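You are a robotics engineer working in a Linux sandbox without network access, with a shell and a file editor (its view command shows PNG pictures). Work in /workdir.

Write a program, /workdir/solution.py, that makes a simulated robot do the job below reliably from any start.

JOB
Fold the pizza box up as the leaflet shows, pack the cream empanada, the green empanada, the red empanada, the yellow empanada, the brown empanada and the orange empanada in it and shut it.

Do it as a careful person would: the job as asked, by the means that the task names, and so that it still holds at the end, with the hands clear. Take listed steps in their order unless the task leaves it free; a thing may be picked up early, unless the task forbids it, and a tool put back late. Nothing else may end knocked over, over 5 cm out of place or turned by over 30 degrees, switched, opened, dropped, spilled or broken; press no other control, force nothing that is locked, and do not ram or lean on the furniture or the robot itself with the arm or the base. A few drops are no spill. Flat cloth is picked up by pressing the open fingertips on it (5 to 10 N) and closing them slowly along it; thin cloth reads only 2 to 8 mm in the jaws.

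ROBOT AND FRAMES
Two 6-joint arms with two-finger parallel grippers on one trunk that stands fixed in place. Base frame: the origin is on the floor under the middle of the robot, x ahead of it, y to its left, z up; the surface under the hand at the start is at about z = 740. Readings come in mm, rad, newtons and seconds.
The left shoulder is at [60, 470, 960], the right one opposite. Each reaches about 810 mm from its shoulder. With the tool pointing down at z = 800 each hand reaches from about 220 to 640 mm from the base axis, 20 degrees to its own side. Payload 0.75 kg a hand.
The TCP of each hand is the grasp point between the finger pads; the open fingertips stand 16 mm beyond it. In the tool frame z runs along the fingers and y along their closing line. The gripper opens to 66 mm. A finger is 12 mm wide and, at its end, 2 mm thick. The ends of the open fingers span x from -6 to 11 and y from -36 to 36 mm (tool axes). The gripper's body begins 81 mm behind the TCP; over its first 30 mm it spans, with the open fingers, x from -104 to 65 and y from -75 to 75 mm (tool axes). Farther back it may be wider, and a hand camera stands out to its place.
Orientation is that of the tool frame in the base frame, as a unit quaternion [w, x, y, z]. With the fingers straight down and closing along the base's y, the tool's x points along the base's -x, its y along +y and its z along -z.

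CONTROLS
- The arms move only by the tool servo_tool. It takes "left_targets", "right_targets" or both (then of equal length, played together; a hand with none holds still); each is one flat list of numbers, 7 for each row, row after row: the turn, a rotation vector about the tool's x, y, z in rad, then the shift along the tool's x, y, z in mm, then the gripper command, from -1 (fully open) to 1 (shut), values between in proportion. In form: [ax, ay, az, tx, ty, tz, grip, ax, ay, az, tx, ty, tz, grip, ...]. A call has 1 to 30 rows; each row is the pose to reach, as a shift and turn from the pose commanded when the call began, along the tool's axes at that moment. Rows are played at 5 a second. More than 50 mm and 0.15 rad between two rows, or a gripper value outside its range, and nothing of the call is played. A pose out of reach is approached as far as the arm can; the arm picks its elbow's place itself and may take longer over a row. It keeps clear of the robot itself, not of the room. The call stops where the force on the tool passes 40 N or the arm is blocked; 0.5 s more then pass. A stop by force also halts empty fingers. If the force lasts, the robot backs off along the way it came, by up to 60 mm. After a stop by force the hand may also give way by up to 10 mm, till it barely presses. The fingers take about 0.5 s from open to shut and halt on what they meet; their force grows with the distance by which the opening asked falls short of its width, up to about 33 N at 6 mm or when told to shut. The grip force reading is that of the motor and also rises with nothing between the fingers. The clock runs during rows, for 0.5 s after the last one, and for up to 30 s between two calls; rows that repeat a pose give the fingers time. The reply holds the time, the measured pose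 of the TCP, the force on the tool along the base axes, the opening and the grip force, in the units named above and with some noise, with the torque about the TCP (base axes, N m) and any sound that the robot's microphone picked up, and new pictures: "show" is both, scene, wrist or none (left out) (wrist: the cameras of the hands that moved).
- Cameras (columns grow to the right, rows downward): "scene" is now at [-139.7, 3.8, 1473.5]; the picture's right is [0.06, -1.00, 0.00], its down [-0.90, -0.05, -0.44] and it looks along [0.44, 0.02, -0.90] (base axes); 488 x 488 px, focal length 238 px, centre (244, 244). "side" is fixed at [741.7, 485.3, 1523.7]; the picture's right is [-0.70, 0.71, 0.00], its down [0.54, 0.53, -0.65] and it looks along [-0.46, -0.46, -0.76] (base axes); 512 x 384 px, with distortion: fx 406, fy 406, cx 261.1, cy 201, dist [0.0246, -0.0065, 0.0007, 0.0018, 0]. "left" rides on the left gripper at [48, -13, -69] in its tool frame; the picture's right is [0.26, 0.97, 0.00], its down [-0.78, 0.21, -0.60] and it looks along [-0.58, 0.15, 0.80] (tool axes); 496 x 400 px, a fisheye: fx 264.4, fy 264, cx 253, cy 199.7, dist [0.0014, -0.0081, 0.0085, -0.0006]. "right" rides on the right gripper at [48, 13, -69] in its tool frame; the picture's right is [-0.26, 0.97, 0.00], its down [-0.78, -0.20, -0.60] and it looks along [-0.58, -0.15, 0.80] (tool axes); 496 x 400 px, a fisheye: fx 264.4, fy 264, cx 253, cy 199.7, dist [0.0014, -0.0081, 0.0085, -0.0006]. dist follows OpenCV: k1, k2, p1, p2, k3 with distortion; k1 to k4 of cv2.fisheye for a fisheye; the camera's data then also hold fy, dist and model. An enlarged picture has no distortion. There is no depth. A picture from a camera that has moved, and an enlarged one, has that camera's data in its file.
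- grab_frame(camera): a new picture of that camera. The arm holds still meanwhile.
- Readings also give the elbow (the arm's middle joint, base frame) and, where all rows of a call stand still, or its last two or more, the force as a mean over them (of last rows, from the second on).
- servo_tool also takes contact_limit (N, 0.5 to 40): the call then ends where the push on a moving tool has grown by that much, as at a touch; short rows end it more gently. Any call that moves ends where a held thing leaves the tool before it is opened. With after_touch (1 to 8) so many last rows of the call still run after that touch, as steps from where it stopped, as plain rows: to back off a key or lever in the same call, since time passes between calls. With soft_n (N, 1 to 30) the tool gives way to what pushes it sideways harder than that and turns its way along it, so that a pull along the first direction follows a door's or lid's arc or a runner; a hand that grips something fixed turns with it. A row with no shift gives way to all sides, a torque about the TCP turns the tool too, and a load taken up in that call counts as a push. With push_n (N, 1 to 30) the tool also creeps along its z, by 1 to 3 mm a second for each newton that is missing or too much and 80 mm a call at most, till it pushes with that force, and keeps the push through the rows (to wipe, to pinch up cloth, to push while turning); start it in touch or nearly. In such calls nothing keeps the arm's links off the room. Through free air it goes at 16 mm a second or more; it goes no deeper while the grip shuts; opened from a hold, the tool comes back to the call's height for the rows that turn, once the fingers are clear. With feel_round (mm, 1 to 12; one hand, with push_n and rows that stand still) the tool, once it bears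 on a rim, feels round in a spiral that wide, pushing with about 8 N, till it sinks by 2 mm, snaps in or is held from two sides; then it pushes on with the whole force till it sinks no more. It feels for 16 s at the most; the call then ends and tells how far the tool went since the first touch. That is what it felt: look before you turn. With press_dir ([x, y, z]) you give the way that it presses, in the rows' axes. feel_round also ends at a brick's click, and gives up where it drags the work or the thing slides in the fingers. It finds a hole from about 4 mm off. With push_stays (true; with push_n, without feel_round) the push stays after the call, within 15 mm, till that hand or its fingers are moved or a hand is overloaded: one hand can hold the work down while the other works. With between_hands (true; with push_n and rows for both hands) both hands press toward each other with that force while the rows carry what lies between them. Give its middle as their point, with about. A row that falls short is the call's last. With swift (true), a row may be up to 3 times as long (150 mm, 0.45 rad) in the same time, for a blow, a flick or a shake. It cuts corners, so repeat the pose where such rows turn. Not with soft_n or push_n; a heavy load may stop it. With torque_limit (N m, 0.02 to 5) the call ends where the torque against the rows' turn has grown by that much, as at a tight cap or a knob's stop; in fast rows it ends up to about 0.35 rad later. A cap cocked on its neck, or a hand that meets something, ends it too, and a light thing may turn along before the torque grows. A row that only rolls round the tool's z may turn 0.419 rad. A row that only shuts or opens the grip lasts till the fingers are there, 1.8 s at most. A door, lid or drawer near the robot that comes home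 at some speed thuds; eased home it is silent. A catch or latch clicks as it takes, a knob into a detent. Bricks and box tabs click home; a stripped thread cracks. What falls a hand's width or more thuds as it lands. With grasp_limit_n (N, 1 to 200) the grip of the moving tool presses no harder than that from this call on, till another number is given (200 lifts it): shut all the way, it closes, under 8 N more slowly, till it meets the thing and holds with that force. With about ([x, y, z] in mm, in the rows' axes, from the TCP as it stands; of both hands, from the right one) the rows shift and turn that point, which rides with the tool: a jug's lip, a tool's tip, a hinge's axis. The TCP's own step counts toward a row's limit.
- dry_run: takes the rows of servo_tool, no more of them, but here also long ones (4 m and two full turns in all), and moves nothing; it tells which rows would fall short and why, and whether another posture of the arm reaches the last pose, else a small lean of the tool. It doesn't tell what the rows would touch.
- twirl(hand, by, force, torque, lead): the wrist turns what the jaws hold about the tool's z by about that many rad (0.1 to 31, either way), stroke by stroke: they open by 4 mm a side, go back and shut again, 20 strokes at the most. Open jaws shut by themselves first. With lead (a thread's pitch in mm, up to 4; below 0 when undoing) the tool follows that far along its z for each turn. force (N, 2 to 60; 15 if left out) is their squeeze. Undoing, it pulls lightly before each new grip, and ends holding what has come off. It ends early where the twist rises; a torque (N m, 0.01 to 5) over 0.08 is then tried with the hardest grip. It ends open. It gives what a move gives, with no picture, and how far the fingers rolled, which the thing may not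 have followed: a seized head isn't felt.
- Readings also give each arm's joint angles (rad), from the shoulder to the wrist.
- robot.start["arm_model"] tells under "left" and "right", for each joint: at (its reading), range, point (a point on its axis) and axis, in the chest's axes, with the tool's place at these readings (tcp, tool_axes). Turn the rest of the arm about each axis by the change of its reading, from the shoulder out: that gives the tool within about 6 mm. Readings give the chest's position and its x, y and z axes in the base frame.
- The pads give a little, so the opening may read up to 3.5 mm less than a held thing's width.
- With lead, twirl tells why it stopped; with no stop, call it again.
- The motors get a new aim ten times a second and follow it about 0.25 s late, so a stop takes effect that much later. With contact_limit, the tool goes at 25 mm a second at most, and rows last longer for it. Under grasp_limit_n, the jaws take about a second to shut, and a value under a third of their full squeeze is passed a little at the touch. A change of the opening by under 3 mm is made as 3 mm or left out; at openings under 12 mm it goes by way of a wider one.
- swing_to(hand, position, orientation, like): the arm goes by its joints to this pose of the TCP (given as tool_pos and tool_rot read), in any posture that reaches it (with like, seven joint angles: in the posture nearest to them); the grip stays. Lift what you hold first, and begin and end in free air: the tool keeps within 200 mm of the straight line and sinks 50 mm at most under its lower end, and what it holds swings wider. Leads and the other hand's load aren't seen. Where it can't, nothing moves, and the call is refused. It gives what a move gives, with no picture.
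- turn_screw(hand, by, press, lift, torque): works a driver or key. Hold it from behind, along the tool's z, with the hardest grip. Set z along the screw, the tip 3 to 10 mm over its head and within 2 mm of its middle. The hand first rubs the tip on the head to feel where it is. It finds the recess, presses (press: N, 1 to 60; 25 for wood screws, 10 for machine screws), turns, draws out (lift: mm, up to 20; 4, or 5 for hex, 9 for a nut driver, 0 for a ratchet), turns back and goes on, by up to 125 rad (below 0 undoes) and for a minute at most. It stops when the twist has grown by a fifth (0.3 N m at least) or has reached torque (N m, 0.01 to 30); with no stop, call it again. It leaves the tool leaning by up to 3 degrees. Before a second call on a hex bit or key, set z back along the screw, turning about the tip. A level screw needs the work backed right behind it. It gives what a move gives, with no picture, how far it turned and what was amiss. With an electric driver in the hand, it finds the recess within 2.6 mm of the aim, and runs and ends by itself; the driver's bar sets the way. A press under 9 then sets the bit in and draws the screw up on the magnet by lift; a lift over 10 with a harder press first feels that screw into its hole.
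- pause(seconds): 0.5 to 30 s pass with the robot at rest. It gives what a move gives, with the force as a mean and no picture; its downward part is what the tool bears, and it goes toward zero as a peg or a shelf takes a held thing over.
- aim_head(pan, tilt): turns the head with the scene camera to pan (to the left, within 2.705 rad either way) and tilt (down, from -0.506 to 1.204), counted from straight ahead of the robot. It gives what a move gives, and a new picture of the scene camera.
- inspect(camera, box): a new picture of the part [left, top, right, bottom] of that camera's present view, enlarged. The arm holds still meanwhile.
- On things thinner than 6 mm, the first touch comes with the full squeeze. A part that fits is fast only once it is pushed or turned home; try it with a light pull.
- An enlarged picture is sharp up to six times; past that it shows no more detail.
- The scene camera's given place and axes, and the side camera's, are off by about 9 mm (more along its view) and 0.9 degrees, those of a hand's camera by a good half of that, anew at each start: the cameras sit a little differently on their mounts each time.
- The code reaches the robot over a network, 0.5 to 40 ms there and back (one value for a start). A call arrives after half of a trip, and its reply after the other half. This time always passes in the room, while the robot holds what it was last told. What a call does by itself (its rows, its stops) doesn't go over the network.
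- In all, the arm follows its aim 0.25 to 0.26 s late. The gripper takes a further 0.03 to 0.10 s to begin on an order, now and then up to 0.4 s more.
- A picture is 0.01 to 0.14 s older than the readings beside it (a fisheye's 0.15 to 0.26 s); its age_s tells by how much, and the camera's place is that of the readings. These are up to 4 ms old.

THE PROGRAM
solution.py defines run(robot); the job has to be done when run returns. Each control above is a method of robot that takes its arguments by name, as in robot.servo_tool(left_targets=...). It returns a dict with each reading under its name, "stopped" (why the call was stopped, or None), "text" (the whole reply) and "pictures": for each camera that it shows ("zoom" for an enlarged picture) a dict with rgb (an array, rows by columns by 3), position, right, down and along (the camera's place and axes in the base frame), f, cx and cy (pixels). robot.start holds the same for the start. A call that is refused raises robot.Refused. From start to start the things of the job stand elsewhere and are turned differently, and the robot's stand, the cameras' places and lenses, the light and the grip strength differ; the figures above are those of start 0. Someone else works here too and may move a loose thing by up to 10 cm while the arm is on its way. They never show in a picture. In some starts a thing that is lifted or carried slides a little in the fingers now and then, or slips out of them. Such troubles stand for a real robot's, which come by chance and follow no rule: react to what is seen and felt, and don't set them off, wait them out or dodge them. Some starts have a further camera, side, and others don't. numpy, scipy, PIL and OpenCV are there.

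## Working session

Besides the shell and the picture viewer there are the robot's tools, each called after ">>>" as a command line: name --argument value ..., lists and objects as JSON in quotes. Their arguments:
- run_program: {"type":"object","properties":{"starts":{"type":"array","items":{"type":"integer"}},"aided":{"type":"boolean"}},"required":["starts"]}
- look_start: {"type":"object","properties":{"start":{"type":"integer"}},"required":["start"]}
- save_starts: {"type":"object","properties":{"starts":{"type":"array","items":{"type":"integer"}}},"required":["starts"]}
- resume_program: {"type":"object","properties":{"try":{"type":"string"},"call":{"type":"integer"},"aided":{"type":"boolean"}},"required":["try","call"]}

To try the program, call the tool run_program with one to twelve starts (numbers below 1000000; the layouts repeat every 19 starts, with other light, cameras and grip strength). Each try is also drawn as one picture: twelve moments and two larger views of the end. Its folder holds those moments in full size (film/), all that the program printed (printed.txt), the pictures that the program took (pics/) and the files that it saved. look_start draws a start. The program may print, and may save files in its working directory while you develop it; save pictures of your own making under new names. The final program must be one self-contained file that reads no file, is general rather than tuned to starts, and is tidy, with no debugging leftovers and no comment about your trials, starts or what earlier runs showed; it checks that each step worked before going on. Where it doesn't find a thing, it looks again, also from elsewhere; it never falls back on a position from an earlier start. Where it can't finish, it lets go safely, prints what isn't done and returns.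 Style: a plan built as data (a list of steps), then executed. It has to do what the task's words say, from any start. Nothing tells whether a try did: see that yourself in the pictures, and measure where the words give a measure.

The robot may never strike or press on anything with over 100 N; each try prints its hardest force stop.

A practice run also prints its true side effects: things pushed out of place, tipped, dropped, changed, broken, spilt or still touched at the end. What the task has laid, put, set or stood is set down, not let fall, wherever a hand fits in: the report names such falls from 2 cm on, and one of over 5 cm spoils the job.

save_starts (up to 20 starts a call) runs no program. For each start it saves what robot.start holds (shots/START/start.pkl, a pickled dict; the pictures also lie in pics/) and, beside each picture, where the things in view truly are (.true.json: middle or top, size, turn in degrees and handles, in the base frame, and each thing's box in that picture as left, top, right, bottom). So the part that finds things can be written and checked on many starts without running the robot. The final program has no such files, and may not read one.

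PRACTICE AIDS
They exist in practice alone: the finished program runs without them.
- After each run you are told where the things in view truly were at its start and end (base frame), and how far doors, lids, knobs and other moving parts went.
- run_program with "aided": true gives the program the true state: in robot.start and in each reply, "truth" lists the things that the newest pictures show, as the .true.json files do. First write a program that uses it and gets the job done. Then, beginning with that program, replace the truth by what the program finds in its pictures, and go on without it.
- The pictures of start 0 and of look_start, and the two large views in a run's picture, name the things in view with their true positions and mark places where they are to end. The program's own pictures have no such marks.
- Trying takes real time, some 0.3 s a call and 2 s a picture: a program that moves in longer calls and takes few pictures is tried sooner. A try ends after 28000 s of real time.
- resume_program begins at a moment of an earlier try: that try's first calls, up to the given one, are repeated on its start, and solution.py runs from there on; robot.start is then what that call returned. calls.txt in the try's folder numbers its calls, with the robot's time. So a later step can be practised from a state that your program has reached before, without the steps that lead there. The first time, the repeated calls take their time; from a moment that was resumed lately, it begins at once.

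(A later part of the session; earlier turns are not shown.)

>>> run_program --starts '[18]' --aided true

```text
start 18: the program ran to its end; ended at 5 s after 11 calls; force stops 0; side effects: none; picture: runs/002_start18/film.png
truly, at the start (base frame, mm): pizza box middle [383.0, -314.0, 741.0], turned 170.0 degrees; empanada middle [460.0, 176.0, 754.0], turned 134.0 degrees; pizza box inside top [383.0, -316.0, 743.0], turned 170.0 degrees; empanada middle [524.0, 101.0, 754.0], turned 124.0 degrees; empanada middle [401.0, 126.0, 754.0], turned 127.0 degrees; empanada middle [465.0, 50.0, 754.0], turned 137.0 degrees; empanada middle [341.0, 75.0, 754.0], turned 135.0 degrees; empanada middle [405.0, 0.0, 754.0], turned 126.0 degrees; baking sheet middle [434.0, 89.0, 744.0], turned 130.0 degrees; pizza box front wall middle [405.0, -185.0, 741.0], turned to -0.0 degrees (shut 90.0, open 0.0); pizza box right front ear middle [282.0, -162.0, 741.0], turned to -0.0 degrees (shut 90.0, open 0.0); pizza box right side middle [259.0, -293.0, 741.0], turned to 0.0 degrees (shut 90.0, open 0.0); pizza box wall top middle [410.0, -158.0, 741.0], turned to 0.0 degrees (shut 90.0, open 0.0); pizza box inner wall middle [414.0, -132.0, 741.0], turned to 0.0 degrees (shut 90.0, open 0.0); pizza box left front ear middle [529.0, -205.0, 741.0], turned to -0.0 degrees (shut 90.0, open 0.0); pizza box left side middle [507.0, -336.0, 741.0], turned to 0.0 degrees (shut 90.0, open 0.0)
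truly, at the end (base frame, mm): pizza box middle [383.0, -314.0, 741.0], turned 170.0 degrees; empanada middle [460.0, 176.0, 754.0], turned 134.0 degrees; pizza box inside top [383.0, -316.0, 743.0], turned 170.0 degrees; empanada middle [524.0, 101.0, 754.0], turned 124.0 degrees; empanada middle [401.0, 126.0, 754.0], turned 127.0 degrees; empanada middle [465.0, 50.0, 754.0], turned 137.0 degrees; empanada middle [341.0, 75.0, 754.0], turned 135.0 degrees; empanada middle [405.0, 0.0, 754.0], turned 126.0 degrees; pizza box lid flap middle [318.0, -686.0, 741.0], turned to 0.0 degrees (shut 90.0, open 0.0); right succulent trough middle [485.0, 535.0, 798.0], turned -90.0 degrees; pizza box right lid wing middle [224.0, -550.0, 741.0], turned to 0.0 degrees (shut 90.0, open 0.0); pizza box lid middle [339.0, -567.0, 741.0], turned to 0.0 degrees (shut 90.0, open 0.0)
truly, parts that move: pizza box front wall turns from 90 (shut) to 0 (open) degrees: -0 at the start, -0 to -0 on the way, -0 at the end; pizza box right front ear turns from 90 (shut) to 0 (open) degrees: -0 at the start, -0 to -0 on the way, -0 at the end; pizza box right side turns from 90 (shut) to 0 (open) degrees: 0 at the start, 0 to 0 on the way, 0 at the end; pizza box wall top turns from 90 (shut) to 0 (open) degrees: 0 at the start, 0 to 0 on the way, 0 at the end; pizza box inner wall turns from 90 (shut) to 0 (open) degrees: 0 at the start, 0 to 0 on the way, 0 at the end; pizza box left front ear turns from 90 (shut) to 0 (open) degrees: -0 at the start, -0 to -0 on the way, -0 at the end; pizza box left side turns from 90 (shut) to 0 (open) degrees: 0 at the start, 0 to 0 on the way, 0 at the end; pizza box lid flap turns from 90 (shut) to 0 (open) degrees: 0 at the start, 0 to 0 on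 the way, 0 at the end
224.0, -550.0, 741.0], 'handles': [[210.0, -559.0, 741.0]], 'moves': 'turns', 'axis': [0.17, 0.99, 0.0], 'pivot': [244.0, -550.0, 741.0], 'now': 0.0, 'shut_open': [90.0, 0.0]}, {'name': 'pizza box lid', 'centre': [339.0, -567.0, 741.0], 'moves': 'turns', 'axis': [-0.99, 0.17, 0.0], 'pivot': [356.0, -467.0, 741.0], 'now': 0.0, 'shut_open': [90.0, 0.0]}]
4.88 times; it has an f, cx and cy of its own {'position': array([-129. ,  -37.5, 1494.3]), 'right': array([-0.4335, -0.9011,  0.    ]), 'down': array([-0.6769,  0.3256, -0.6601]), 'along': array([ 0.5948, -0.2862, -0.7512]), 'f': 1177.3, 'cx': -87.8, 'cy': 219.6, 'age_s': 0.03, 'rgb': (488, 488, 3)}
[{'name': 'pizza box', 'centre': [383.0, -314.0, 741.0], 'size': [203.0, 213.0, 3.0], 'yaw': 170.0, 'tilt': 0, 'foot_top_z': [740.0, 743.0]}, {'name': 'empanada', 'centre': [460.0, 176.0, 754.0], 'size': [76.0, 41.0, 21.0], 'yaw': 134.0, 'tilt': 0, 'foot_top_z': [744.0, 765.0]}, {'name': 'pizza box inside', 'top': [383.0, -316.0, 743.0], 'size': [176.0, 176.0], 'yaw': 170.0}, {'name': 'empanada', 'centre': [524.0, 101.0, 754.0], 'size': [76.0, 41.0, 21.0], 'yaw': 124.0, 'tilt': 0, 'foot_top_z': [744.0, 765.0]}, {'name': 'empanada', 'centre': [401.0, 126.0, 754.0], 'size': [76.0, 41.0, 21.0], 'yaw': 127.0, 'tilt': 0, 'foot_top_z': [744.0, 765.0]}, {'name': 'empanada', 'centre': [465.0, 50.0, 754.0], 'size': [76.0, 41.0, 21.0], 'yaw': 137.0, 'tilt': 0, 'foot_top_z': [744.0, 765.0]}, {'name': 'empanada', 'centre': [341.0, 75.0, 754.0], 'size': [76.0, 41.0, 21.0], 'yaw': 135.0, 'tilt': 0, 'foot_top_z': [744.0, 765.0]}, {'name': 'empanada', 'centre': [405.0, 0.0, 754.0], 'size': [76.0, 41.0, 21.0], 'yaw': 126.0, 'tilt': 0, 'foot_top_z': [744.0, 765.0]}, {'name': 'pizza box lid flap', 'centre': [318.0, -686.0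, 741.0], 'handles': [[316.0, -698.0, 741.0]], 'moves': 'turns', 'axis': [-0.99, 0.17, 0.0], 'pivot': [322.0, -667.0, 741.0], 'now': 0.0, 'shut_open': [90.0, 0.0]}, {'name': 'right succulent trough', 'centre': [485.0, 535.0, 798.0], 'size': [230.0, 110.0, 116.0], 'yaw': -90.0, 'tilt': 0, 'foot_top_z': [740.0, 856.0]}, {'name': 'pizza box right lid wing', 'centre': [224.0, -550.0, 741.0], 'handles': [[210.0, -559.0, 741.0]], 'moves': 'turns', 'axis': [0.17, 0.99, 0.0], 'pivot': [244.0, -550.0, 741.0], 'now': 0.0, 'shut_open': [90.0, 0.0]}, {'name': 'pizza box lid', 'centre': [339.0, -567.0, 741.0], 'moves': 'turns', 'axis': [-0.99, 0.17, 0.0], 'pivot': [356.0, -467.0, 741.0], 'now': 0.0, 'shut_open': [90.0, 0.0]}]
```

```bash
cd /workdir; ls -R runs/002_start18; cat runs/002_start18/calls.txt; head -c 2500 runs/002_start18/printed.txt
```

```text
runs/002_start18:
calls.txt
film
film.png
pics
printed.txt
solution.py

runs/002_start18/film:
00_0s.png
01_0s.png
02_0s.png
03_5s.png
04_5s.png
05_5s.png
06_5s.png
07_5s.png
08_5s.png
09_5s.png
10_5s.png
11_5s.png

runs/002_start18/pics:
000_left.json
000_left.png
000_right.json
000_right.png
000_scene.json
000_scene.png
000_side.json
000_side.png
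003_scene.json
003_scene.png
004_zoom.json
004_zoom.png
005_zoom.json
005_zoom.png
006_zoom.json
006_zoom.png
007_zoom.json
007_zoom.png
008_zoom.json
008_zoom.png
009_zoom.json
009_zoom.png
010_zoom.json
010_zoom.png
011_zoom.json
011_zoom.png
1 2.8 s swing_to
2 4.2 s swing_to
3 5.3 s aim_head
4 5.3 s inspect
5 5.4 s inspect
6 5.4 s inspect
7 5.4 s inspect
8 5.4 s inspect
9 5.4 s inspect
10 5.4 s inspect
11 5.4 s inspect
time: 2.8
left_tool_pos: [330.4, 125.2, 1003.0]
left_tool_rot: [-0.008, 0.001, 1.0, 0.009]
left_wrist_force: [0.2, -1.2, 1.3]
left_moment: [0.06, 0.0, 0.01]
left_width: 65.9
left_finger_force: 0.0
left_joint angles: [0.904, 0.295, 0.0, 1.367, 0.002, 1.503, 0.902]
left_elbow: [149.0, 357.2, 1230.0]
right_tool_pos: [201.6, -749.9, 1089.7]
right_tool_rot: [-0.007, 0.001, 1.0, 0.014]
right_wrist_force: [0.6, -0.6, -2.0]
right_moment: [-0.05, 0.0, -0.06]
right_width: 65.9
right_finger_force: 0.0
right_joint angles: [-1.103, -0.127, 0.0, 1.618, -0.002, 1.682, -1.101]
right_elbow: [69.1, -488.9, 1264.9]
chest position: [-0.0, -0.0, 960.0]
chest axes: [[1.0, -0.0001, 0.0], [0.0001, 1.0, 0.0], [0.0, 0.0, 1.0]]
head pan, tilt: [-0.223, 0.841]
time: 4.2
left_tool_pos: [332.4, 398.2, 1094.7]
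left_tool_rot: [-0.009, 0.001, 1.0, 0.001]
left_wrist_force: [3.2, -0.7, 2.1]
left_moment: [0.01, -0.06, 0.04]
left_width: 65.9
left_finger_force: 0.1
left_joint angles: [0.257, -0.241, 0.0, 1.716, 0.003, 1.684, 0.253]
left_elbow: [47.0, 472.9, 1266.2]
right_tool_pos: [201.8, -749.8, 1089.9]
right_tool_rot: [-0.007, 0.001, 1.0, 0.014]
right_wrist_force: [0.3, -1.1, -1.2]
right_moment: [-0.08, 0.02, -0.03]
right_width: 65.9
right_finger_force: 0.1
right_joint angles: [-1.103, -0.127, 0.0, 1.618, 0.0, 1.682, -1.101]
right_elbow: [69.1, -488.9, 1264.9]
chest position: [-0.0, -0.0, 960.0]
chest axes: [[1.0, 0.0001, 0.0], [-0.0001, 1.0, 0.0], [0.0, 0.0, 1.0]]
head pan, tilt: [-0.223, 0.841]
time: 5.3
left_tool_pos: [332.1, 398.2, 1094.6]
left_tool_rot: [-0.009, 0.002, 1.0, 0.001]
left_wrist_force: [4.0, -0.6, 1.5]
left_moment: [0.03, -0.1, 0.04]
left_width: 65.9
left_finger_force: 0.0
left_joint angles: [0.257, -0.241, 0.0, 1.716, 0.003, 1.684, 0.253]
left_elbow: [47.0, 472.9, 1266.2]
right_tool_pos: [201.7, -749.8, 1089.9]
right_tool_rot: [-0.007, 0.001, 1.0, 0.014]
right_wrist_force: [0.0, -1.3, -1.6]
right_moment: [-0.03, 0.03, -0.03]
right_width: 65.9
right_finger_force: 0.2
right_joint angles: [-1.103, -0.127, 0.0, 1.618, 0.0, 1.682, -1.101]
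right_elbow: [69.1, -488.9, 1264.9]
chest position: [-0.0, -0.0, 960.0]
chest axes: [[1.0, 0.0, 0.0], [0.0, 1.0, 0.0], [0.0, 0.0, 1.0]]
head pan, tilt: [-0.449, 0.85]
[{'name': 'pizza box', 'centre': [383.0, -314.0, 741.0], 'size': [203.0, 213.0, 3.0], 'yaw': 170.0, 'tilt': 0, 'foot_top_z': [740.0, 743.0]}, {'name': 'empanada', 'centre': [460.0, 176.0, 754.0], 'size': [76.0, 41.0, 21.0], 'yaw': 134.0, 'tilt': 0, 'foot_top_z': [744.0, 765.0]}, 
```

View /workdir/runs/002_start18/film.png

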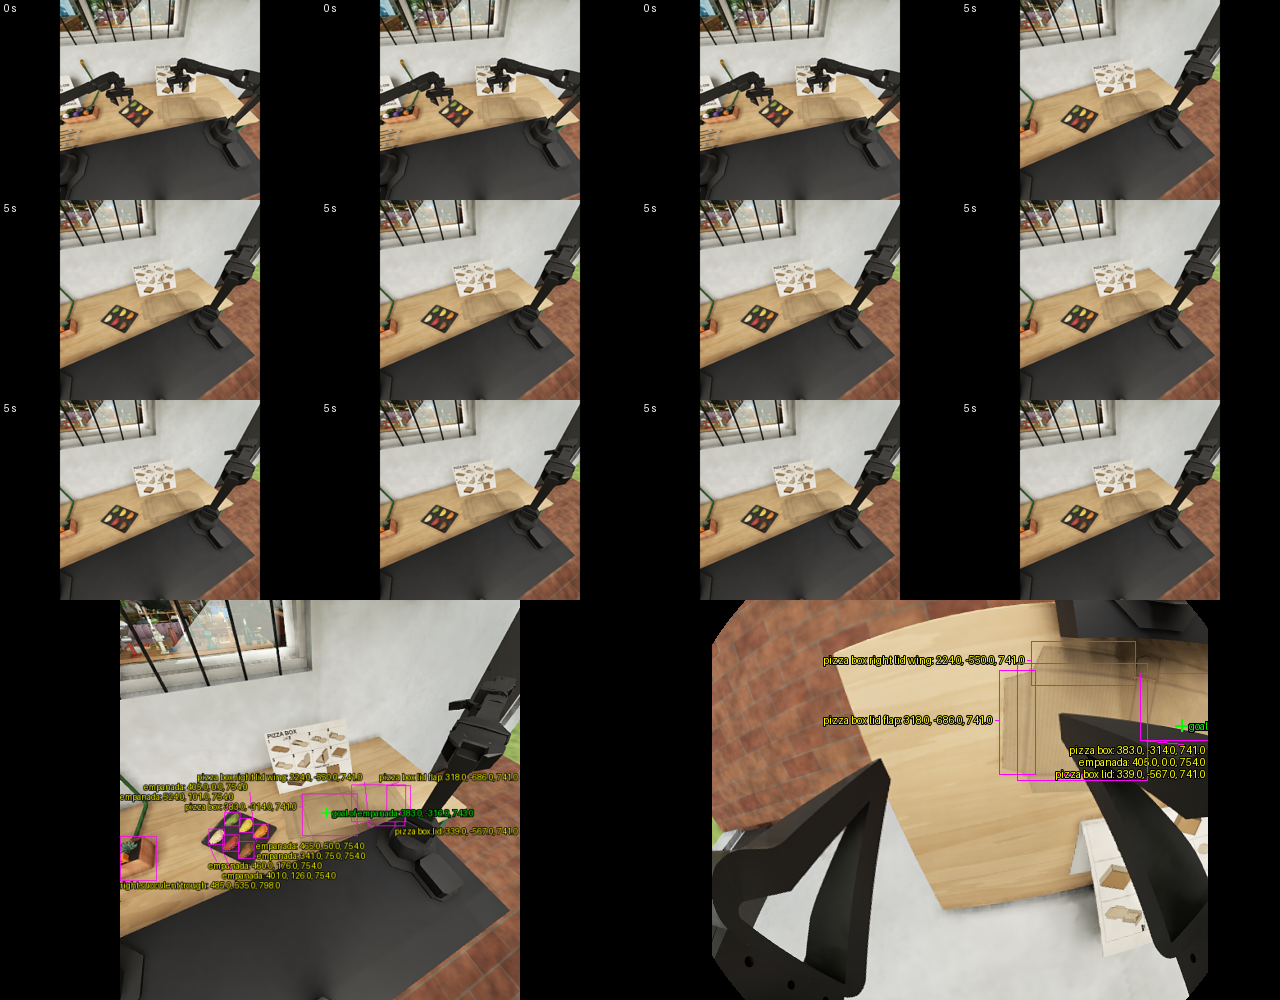

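```bash
cd /workdir; python3 -c "
from PIL import Image
import numpy as np
d='runs/002_start18/pics/'
a=[np.array(Image.open(d+f'{i:03d}_zoom.png').convert('RGB')) for i in range(4,12)]
print([x.shape for x in a])
Image.fromarray(np.vstack([np.hstack(a[1:3]),np.hstack(a[3:5])])).resize((1464,1464),Image.LANCZOS).save('tmp/a.png')
Image.fromarray(np.vstack([np.hstack([a[0],a[5]]),np.hstack(a[6:8])])).resize((1464,1464),Image.LANCZOS).save('tmp/b.png')
"
```

```text
[(488, 488, 3), (488, 488, 3), (488, 488, 3), (488, 488, 3), (488, 488, 3), (488, 488, 3), (488, 488, 3), (488, 488, 3)]
```

View /workdir/tmp/a.png

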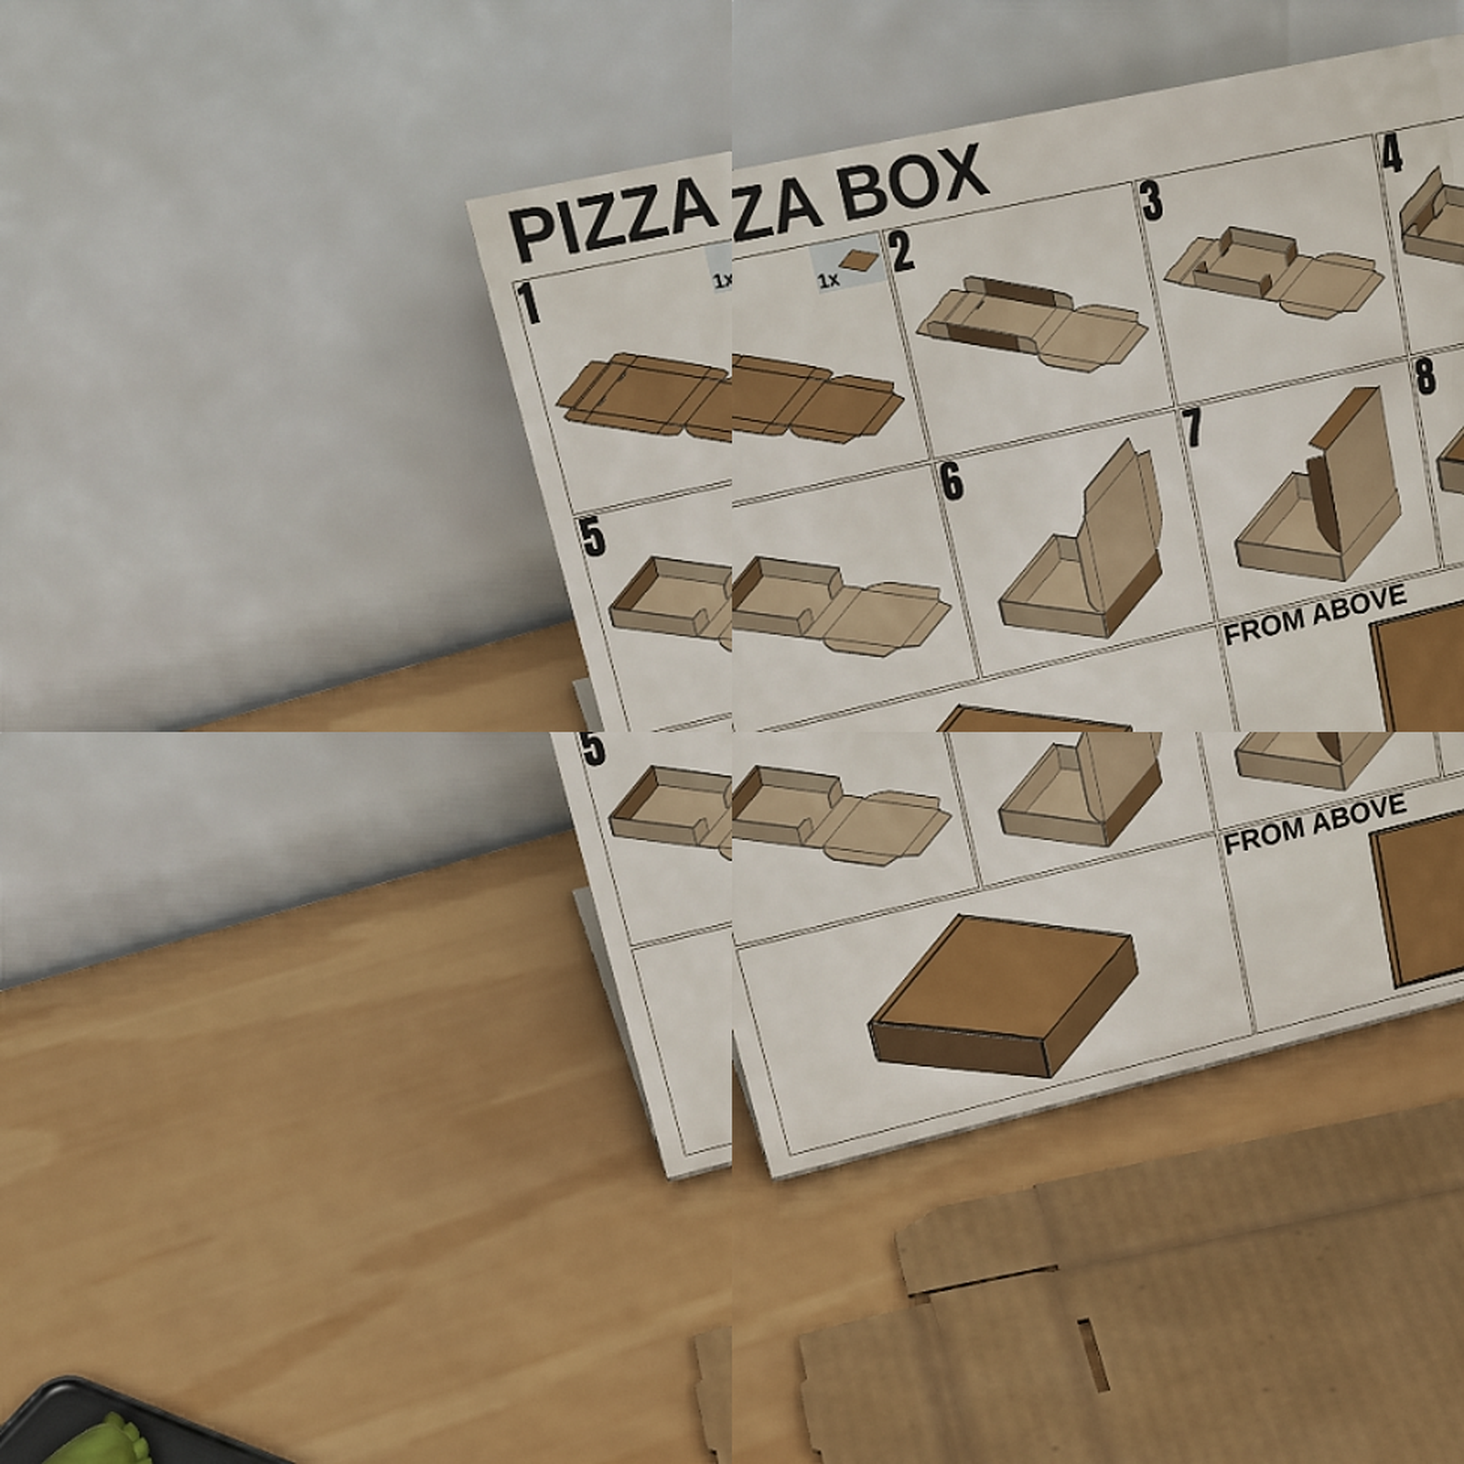

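View /workdir/tmp/b.png

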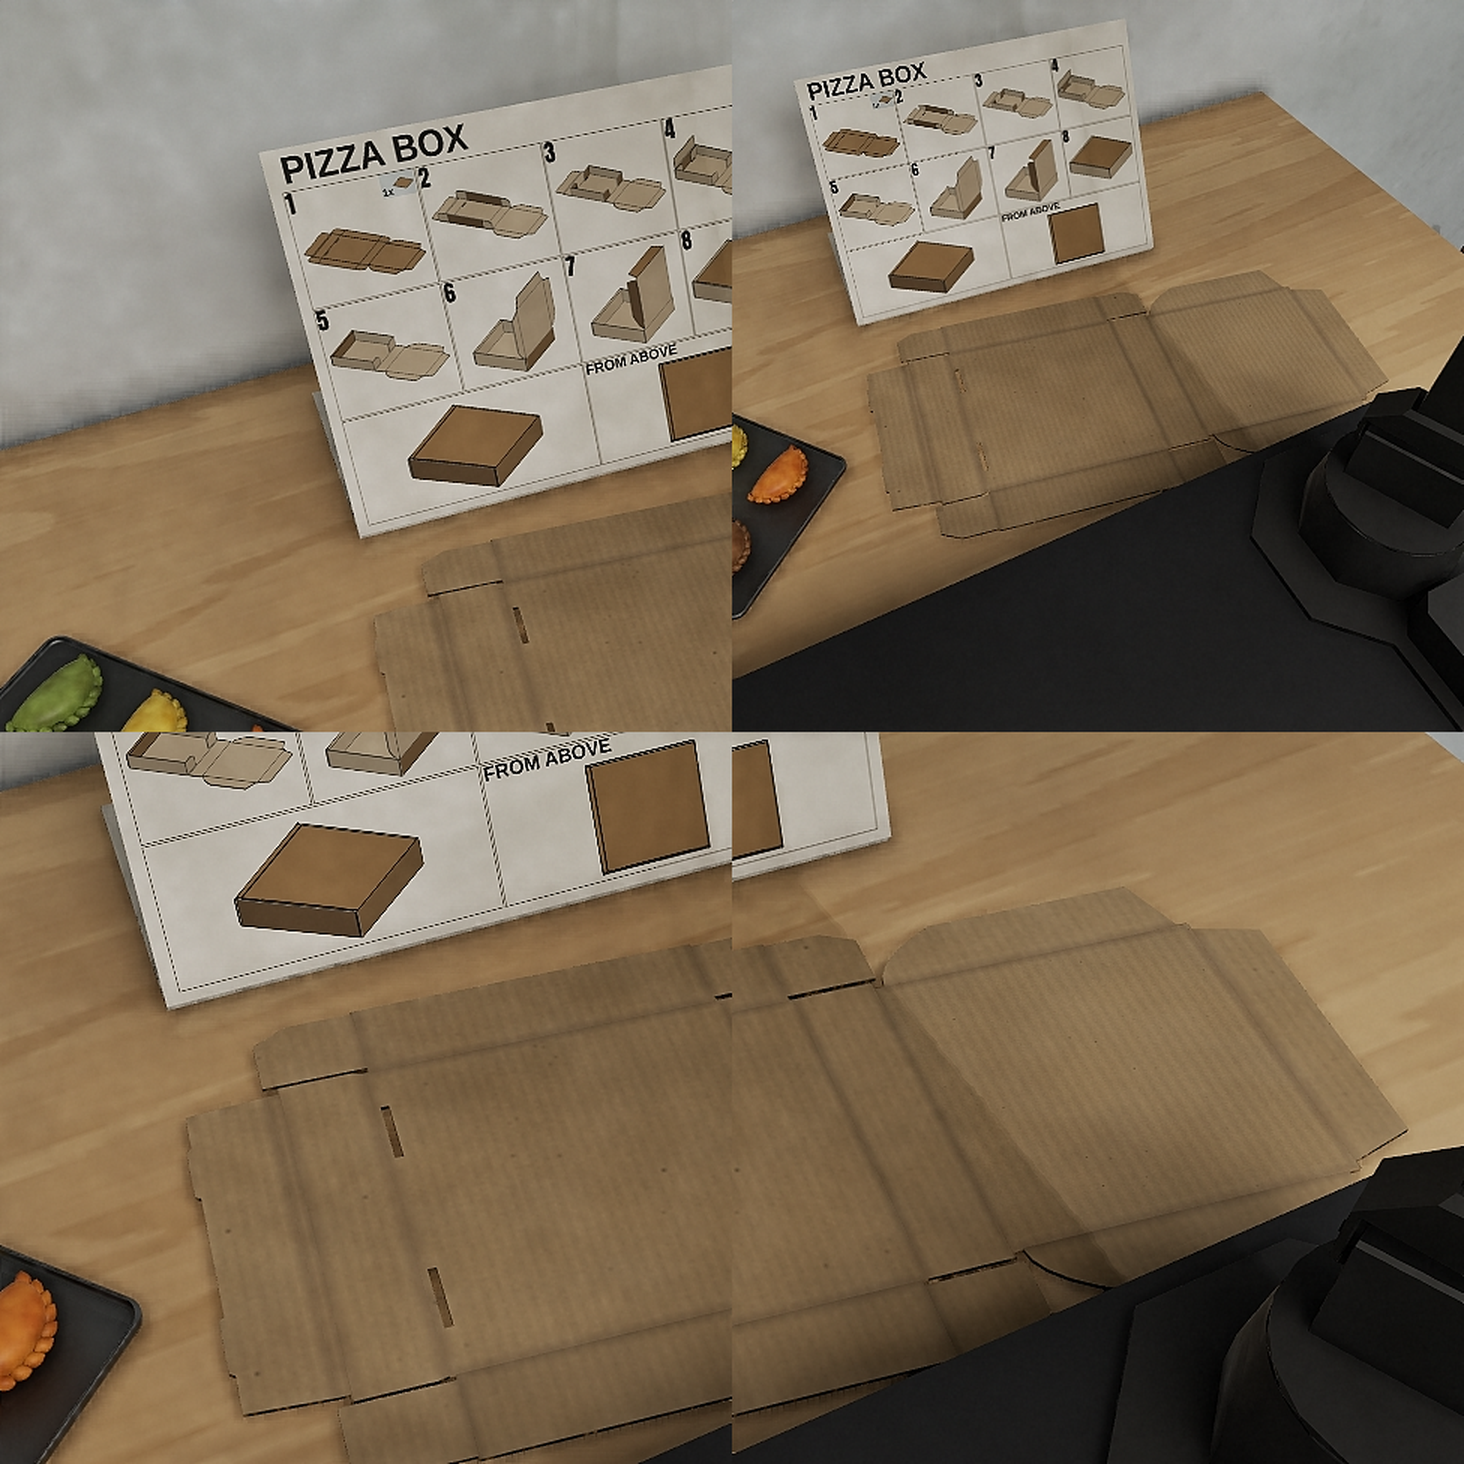

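```bash
cd /workdir; pip list 2>/dev/null | head -40; python3 -c "
import pickle,json,numpy as np,collections
acc=collections.defaultdict(list)
for i in range(19):
    seen={}
    for c in ['scene','left','right','side']:
        t=json.load(open(f'shots/{i}/pics/000_{c}.true.json'))
        for th in t['things']:
            seen[th['name']]=th
    b=seen['pizza box']; a=np.radians(b['yaw']-180); R=np.array([[np.cos(a),np.sin(a)],[-np.sin(a),np.cos(a)]]); c=np.array(b['centre'][:2])
    for n,th in seen.items():
        if n.startswith('pizza box ') and 'pivot' in th:
            acc[n].append(np.r_[R@(np.array(th['centre'][:2])-c),R@(np.array(th['pivot'][:2])-c)])
        if 'leaflet' in n or 'trough' in n: print(i,th)
for n,v in acc.items(): print(n,len(v),np.mean(v,0).round(1),np.std(v,0).round(1))
"
cat > tmp/topview.py <<'EOF'
import pickle,json,numpy as np,cv2
from PIL import Image
def proj(p,P):
    d=P-p['position']; x=d@p['right']; y=d@p['down']; z=d@p['along']
    return p['cx']+p['f']*x/z, p['cy']+p['f']*y/z
ims=[]
for i in range(19):
    s=pickle.load(open(f'shots/{i}/start.pkl','rb'))
    p=s['pictures']['scene']
    xs=np.arange(950,-50,-4.); ys=np.arange(700,-1000,-4.)
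    Y,X=np.meshgrid(ys,xs); P=np.stack([X,Y,X*0+740],-1)
    u,v=proj(p,P)
    im=cv2.remap(p['rgb'],(u-.5).astype('f4'),(v-.5).astype('f4'),cv2.INTER_LINEAR)
    for x in range(0,950,100): cv2.line(im,(0,int((950-x)/4)),(8,int((950-x)/4)),(255,0,0),1)
    for y in range(-900,700,100): cv2.line(im,(int((700-y)/4),240),(int((700-y)/4),250),(255,0,0) if y else (0,255,0),1)
    for sy,col in((470,(0,255,255)),(-470,(255,255,0))):
        cv2.circle(im,(int((700-sy)/4),int((950-60)/4)),150,col,1)
    cv2.putText(im,str(i),(10,25),0,.8,(255,0,255),2)
    ims.append(im)
ims+= [ims[0]*0]*2
Image.fromarray(np.vstack([np.hstack(ims[r*3:r*3+3]) for r in range(7)])).save('tmp/top.png')
EOF
python3 tmp/topview.py
```

```text
2 {'name': 'right succulent trough', 'centre': [535.0, 485.0, 798.0], 'size': [230.0, 110.0, 116.0], 'yaw': -90.0, 'tilt': 0, 'foot_top_z': [740.0, 856.0], 'box': [160, 62, 209, 107]}
6 {'name': 'pizza box leaflet', 'centre': [690.0, -284.0, 873.0], 'size': [420.0, 193.0, 265.0], 'yaw': -81.0, 'tilt': 0, 'foot_top_z': [740.0, 1005.0], 'box': [113, 32, 296, 205]}
9 {'name': 'right succulent trough', 'centre': [535.0, 635.0, 798.0], 'size': [230.0, 110.0, 116.0], 'yaw': -90.0, 'tilt': 0, 'foot_top_z': [740.0, 856.0], 'box': [200, 67, 232, 109]}
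pizza box right front ear 19 [-125.7  132.3 -126.3  103.1] [0.8 0.8 0.7 0.8]
pizza box front wall 19 [ -0.  130.9  -0.  106.6] [0.8 0.4 0.6 0.4]
pizza box wall top 19 [-1.000e-01  1.582e+02 -1.000e-01  1.547e+02] [0.9 0.4 1.  0.4]
pizza box right side 17 [-125.6    0.  -101.3    0. ] [0.3 0.9 0.4 0.7]
pizza box inner wall 19 [-3.000e-01  1.852e+02 -1.000e-01  1.614e+02] [1.1 0.5 0.9 0.4]
pizza box left front ear 13 [125.3 132.4 126.3 103.3] [0.8 0.8 0.7 0.7]
pizza box right back ear 8 [-125.5 -130.1 -126.1 -103.1] [0.9 0.6 0.5 0.7]
pizza box back wall 9 [   0.2 -130.9    0.3 -106.8] [0.9 0.4 0.6 0.3]
pizza box left side 10 [1.255e+02 0.000e+00 1.015e+02 1.000e-01] [0.4 0.8 0.4 0.6]
```

View /workdir/tmp/top.png

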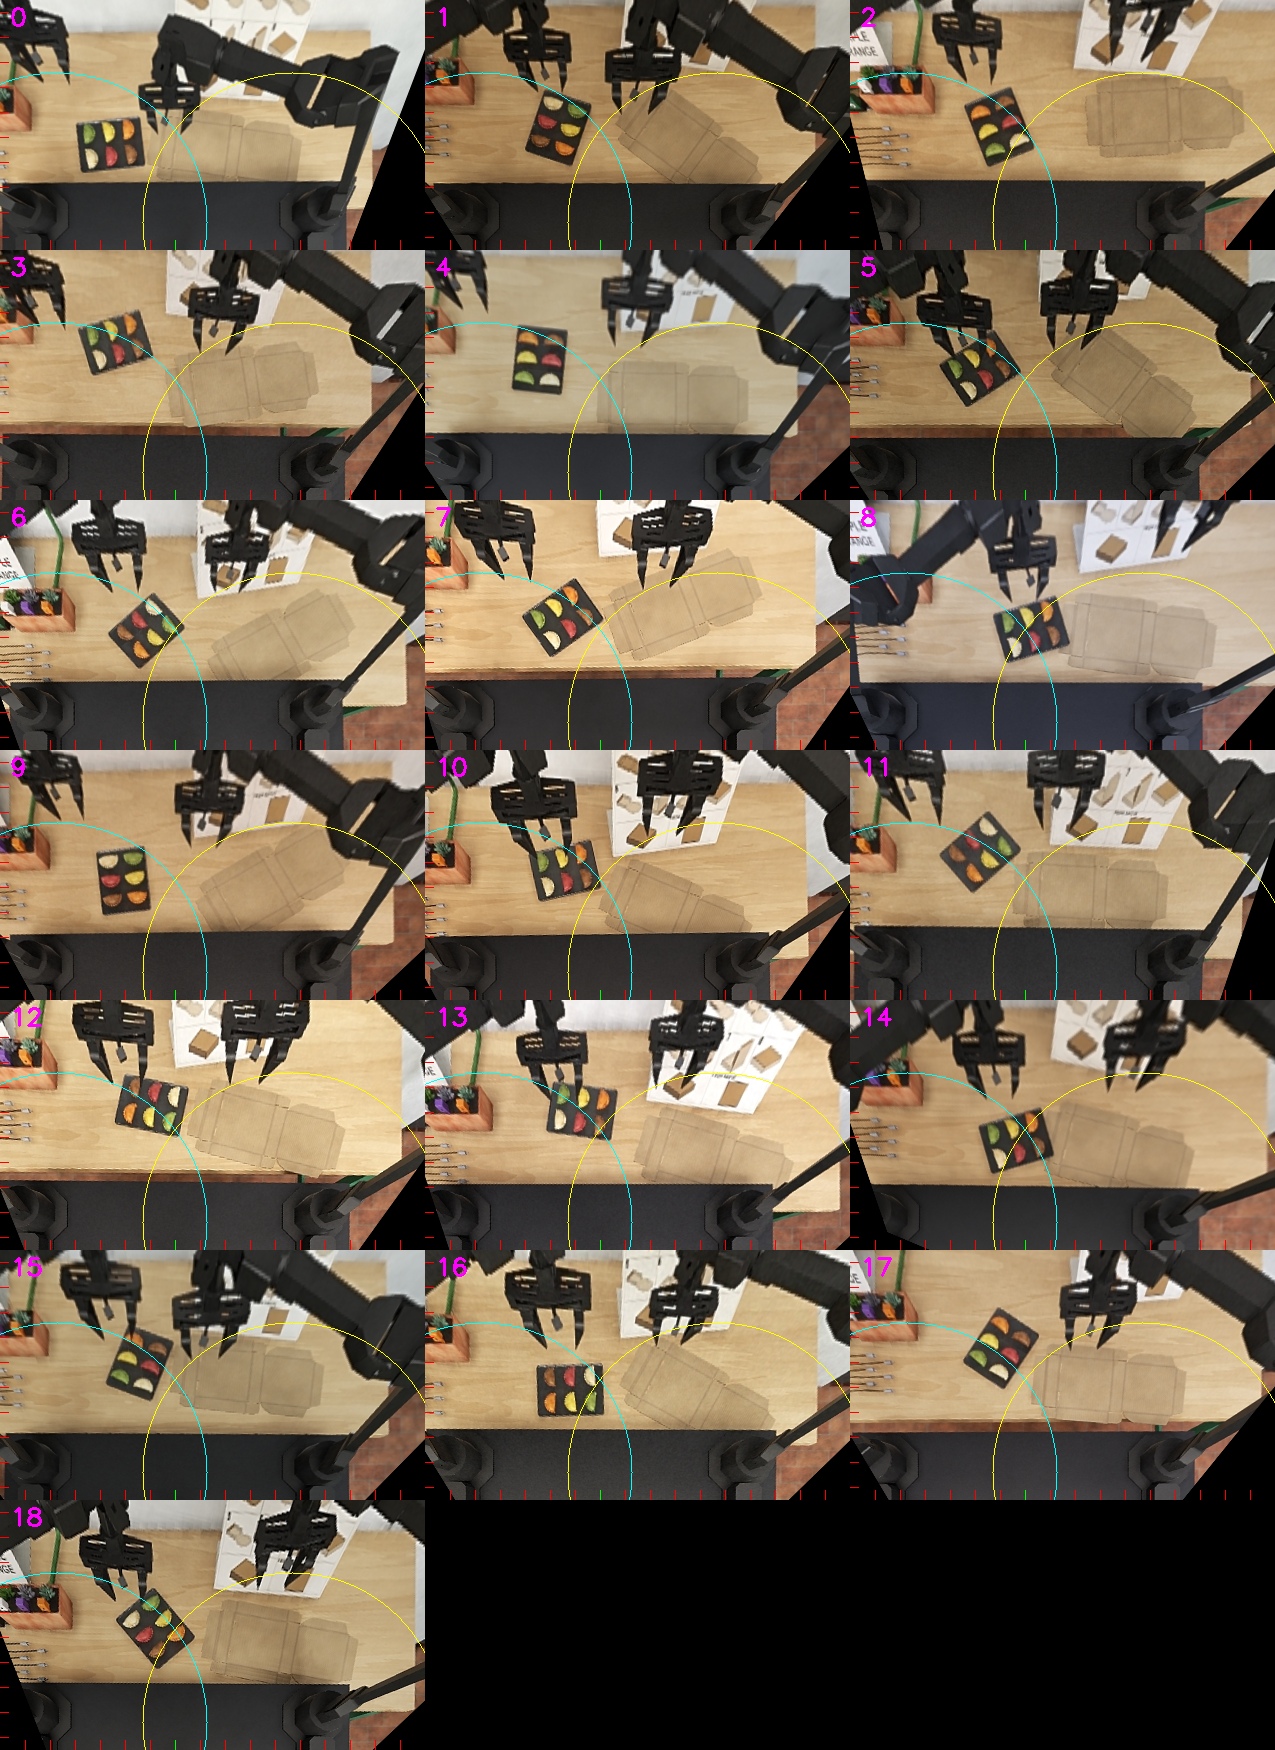

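```bash
cd /workdir; cat > tmp/rect.py <<'EOF'
import json,numpy as np,cv2,sys
from PIL import Image
def load(d,n):
    p=json.load(open(f'{d}/{n}.json')); p={k:(np.array(v) if isinstance(v,list) else v) for k,v in p.items()}
    p['rgb']=np.array(Image.open(f'{d}/{n}.png').convert('RGB')); return p
def proj(p,P):
    d=P-p['position']; x=d@p['right']; y=d@p['down']; z=d@p['along']
    return p['cx']+p['f']*x/z, p['cy']+p['f']*y/z
if __name__=='__main__':
    d='runs/002_start18/pics'
    c=np.array([383,-314]); a=np.radians(-10)
    ims=[]
    for n,(y0,y1) in (('010_zoom',(240,-130)),('011_zoom',(-60,-430))):
        p=load(d,n)
        s=.25
        xs=np.arange(175,-175,-s); ys=np.arange(y0,y1,-s)
        Y,X=np.meshgrid(ys,xs)
        P=np.stack([c[0]+X*np.cos(a)-Y*np.sin(a),c[1]+X*np.sin(a)+Y*np.cos(a),X*0+743],-1)
        u,v=proj(p,P)
        im=cv2.remap(p['rgb'],(u-.5).astype('f4'),(v-.5).astype('f4'),cv2.INTER_CUBIC)
        im=np.clip((im.astype(float)-60)*2.2,0,255).astype('u1')
        for x in range(-170,171,10):
            for y in range(-420,240,10):
                q=(int((y0-y)/s),int((175-x)/s))
                cv2.circle(im,q,2 if x%50==0 and y%50==0 else 1,(0,0,255) if x%50==0 and y%50==0 else (0,255,255),-1)
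                if x%50==0 and y%50==0: cv2.putText(im,f'{x},{y}',q,0,.45,(0,0,255),1)
        Image.fromarray(im).save(f'tmp/r_{n}.png')
EOF
python3 tmp/rect.py
```

```text
(no output)
```

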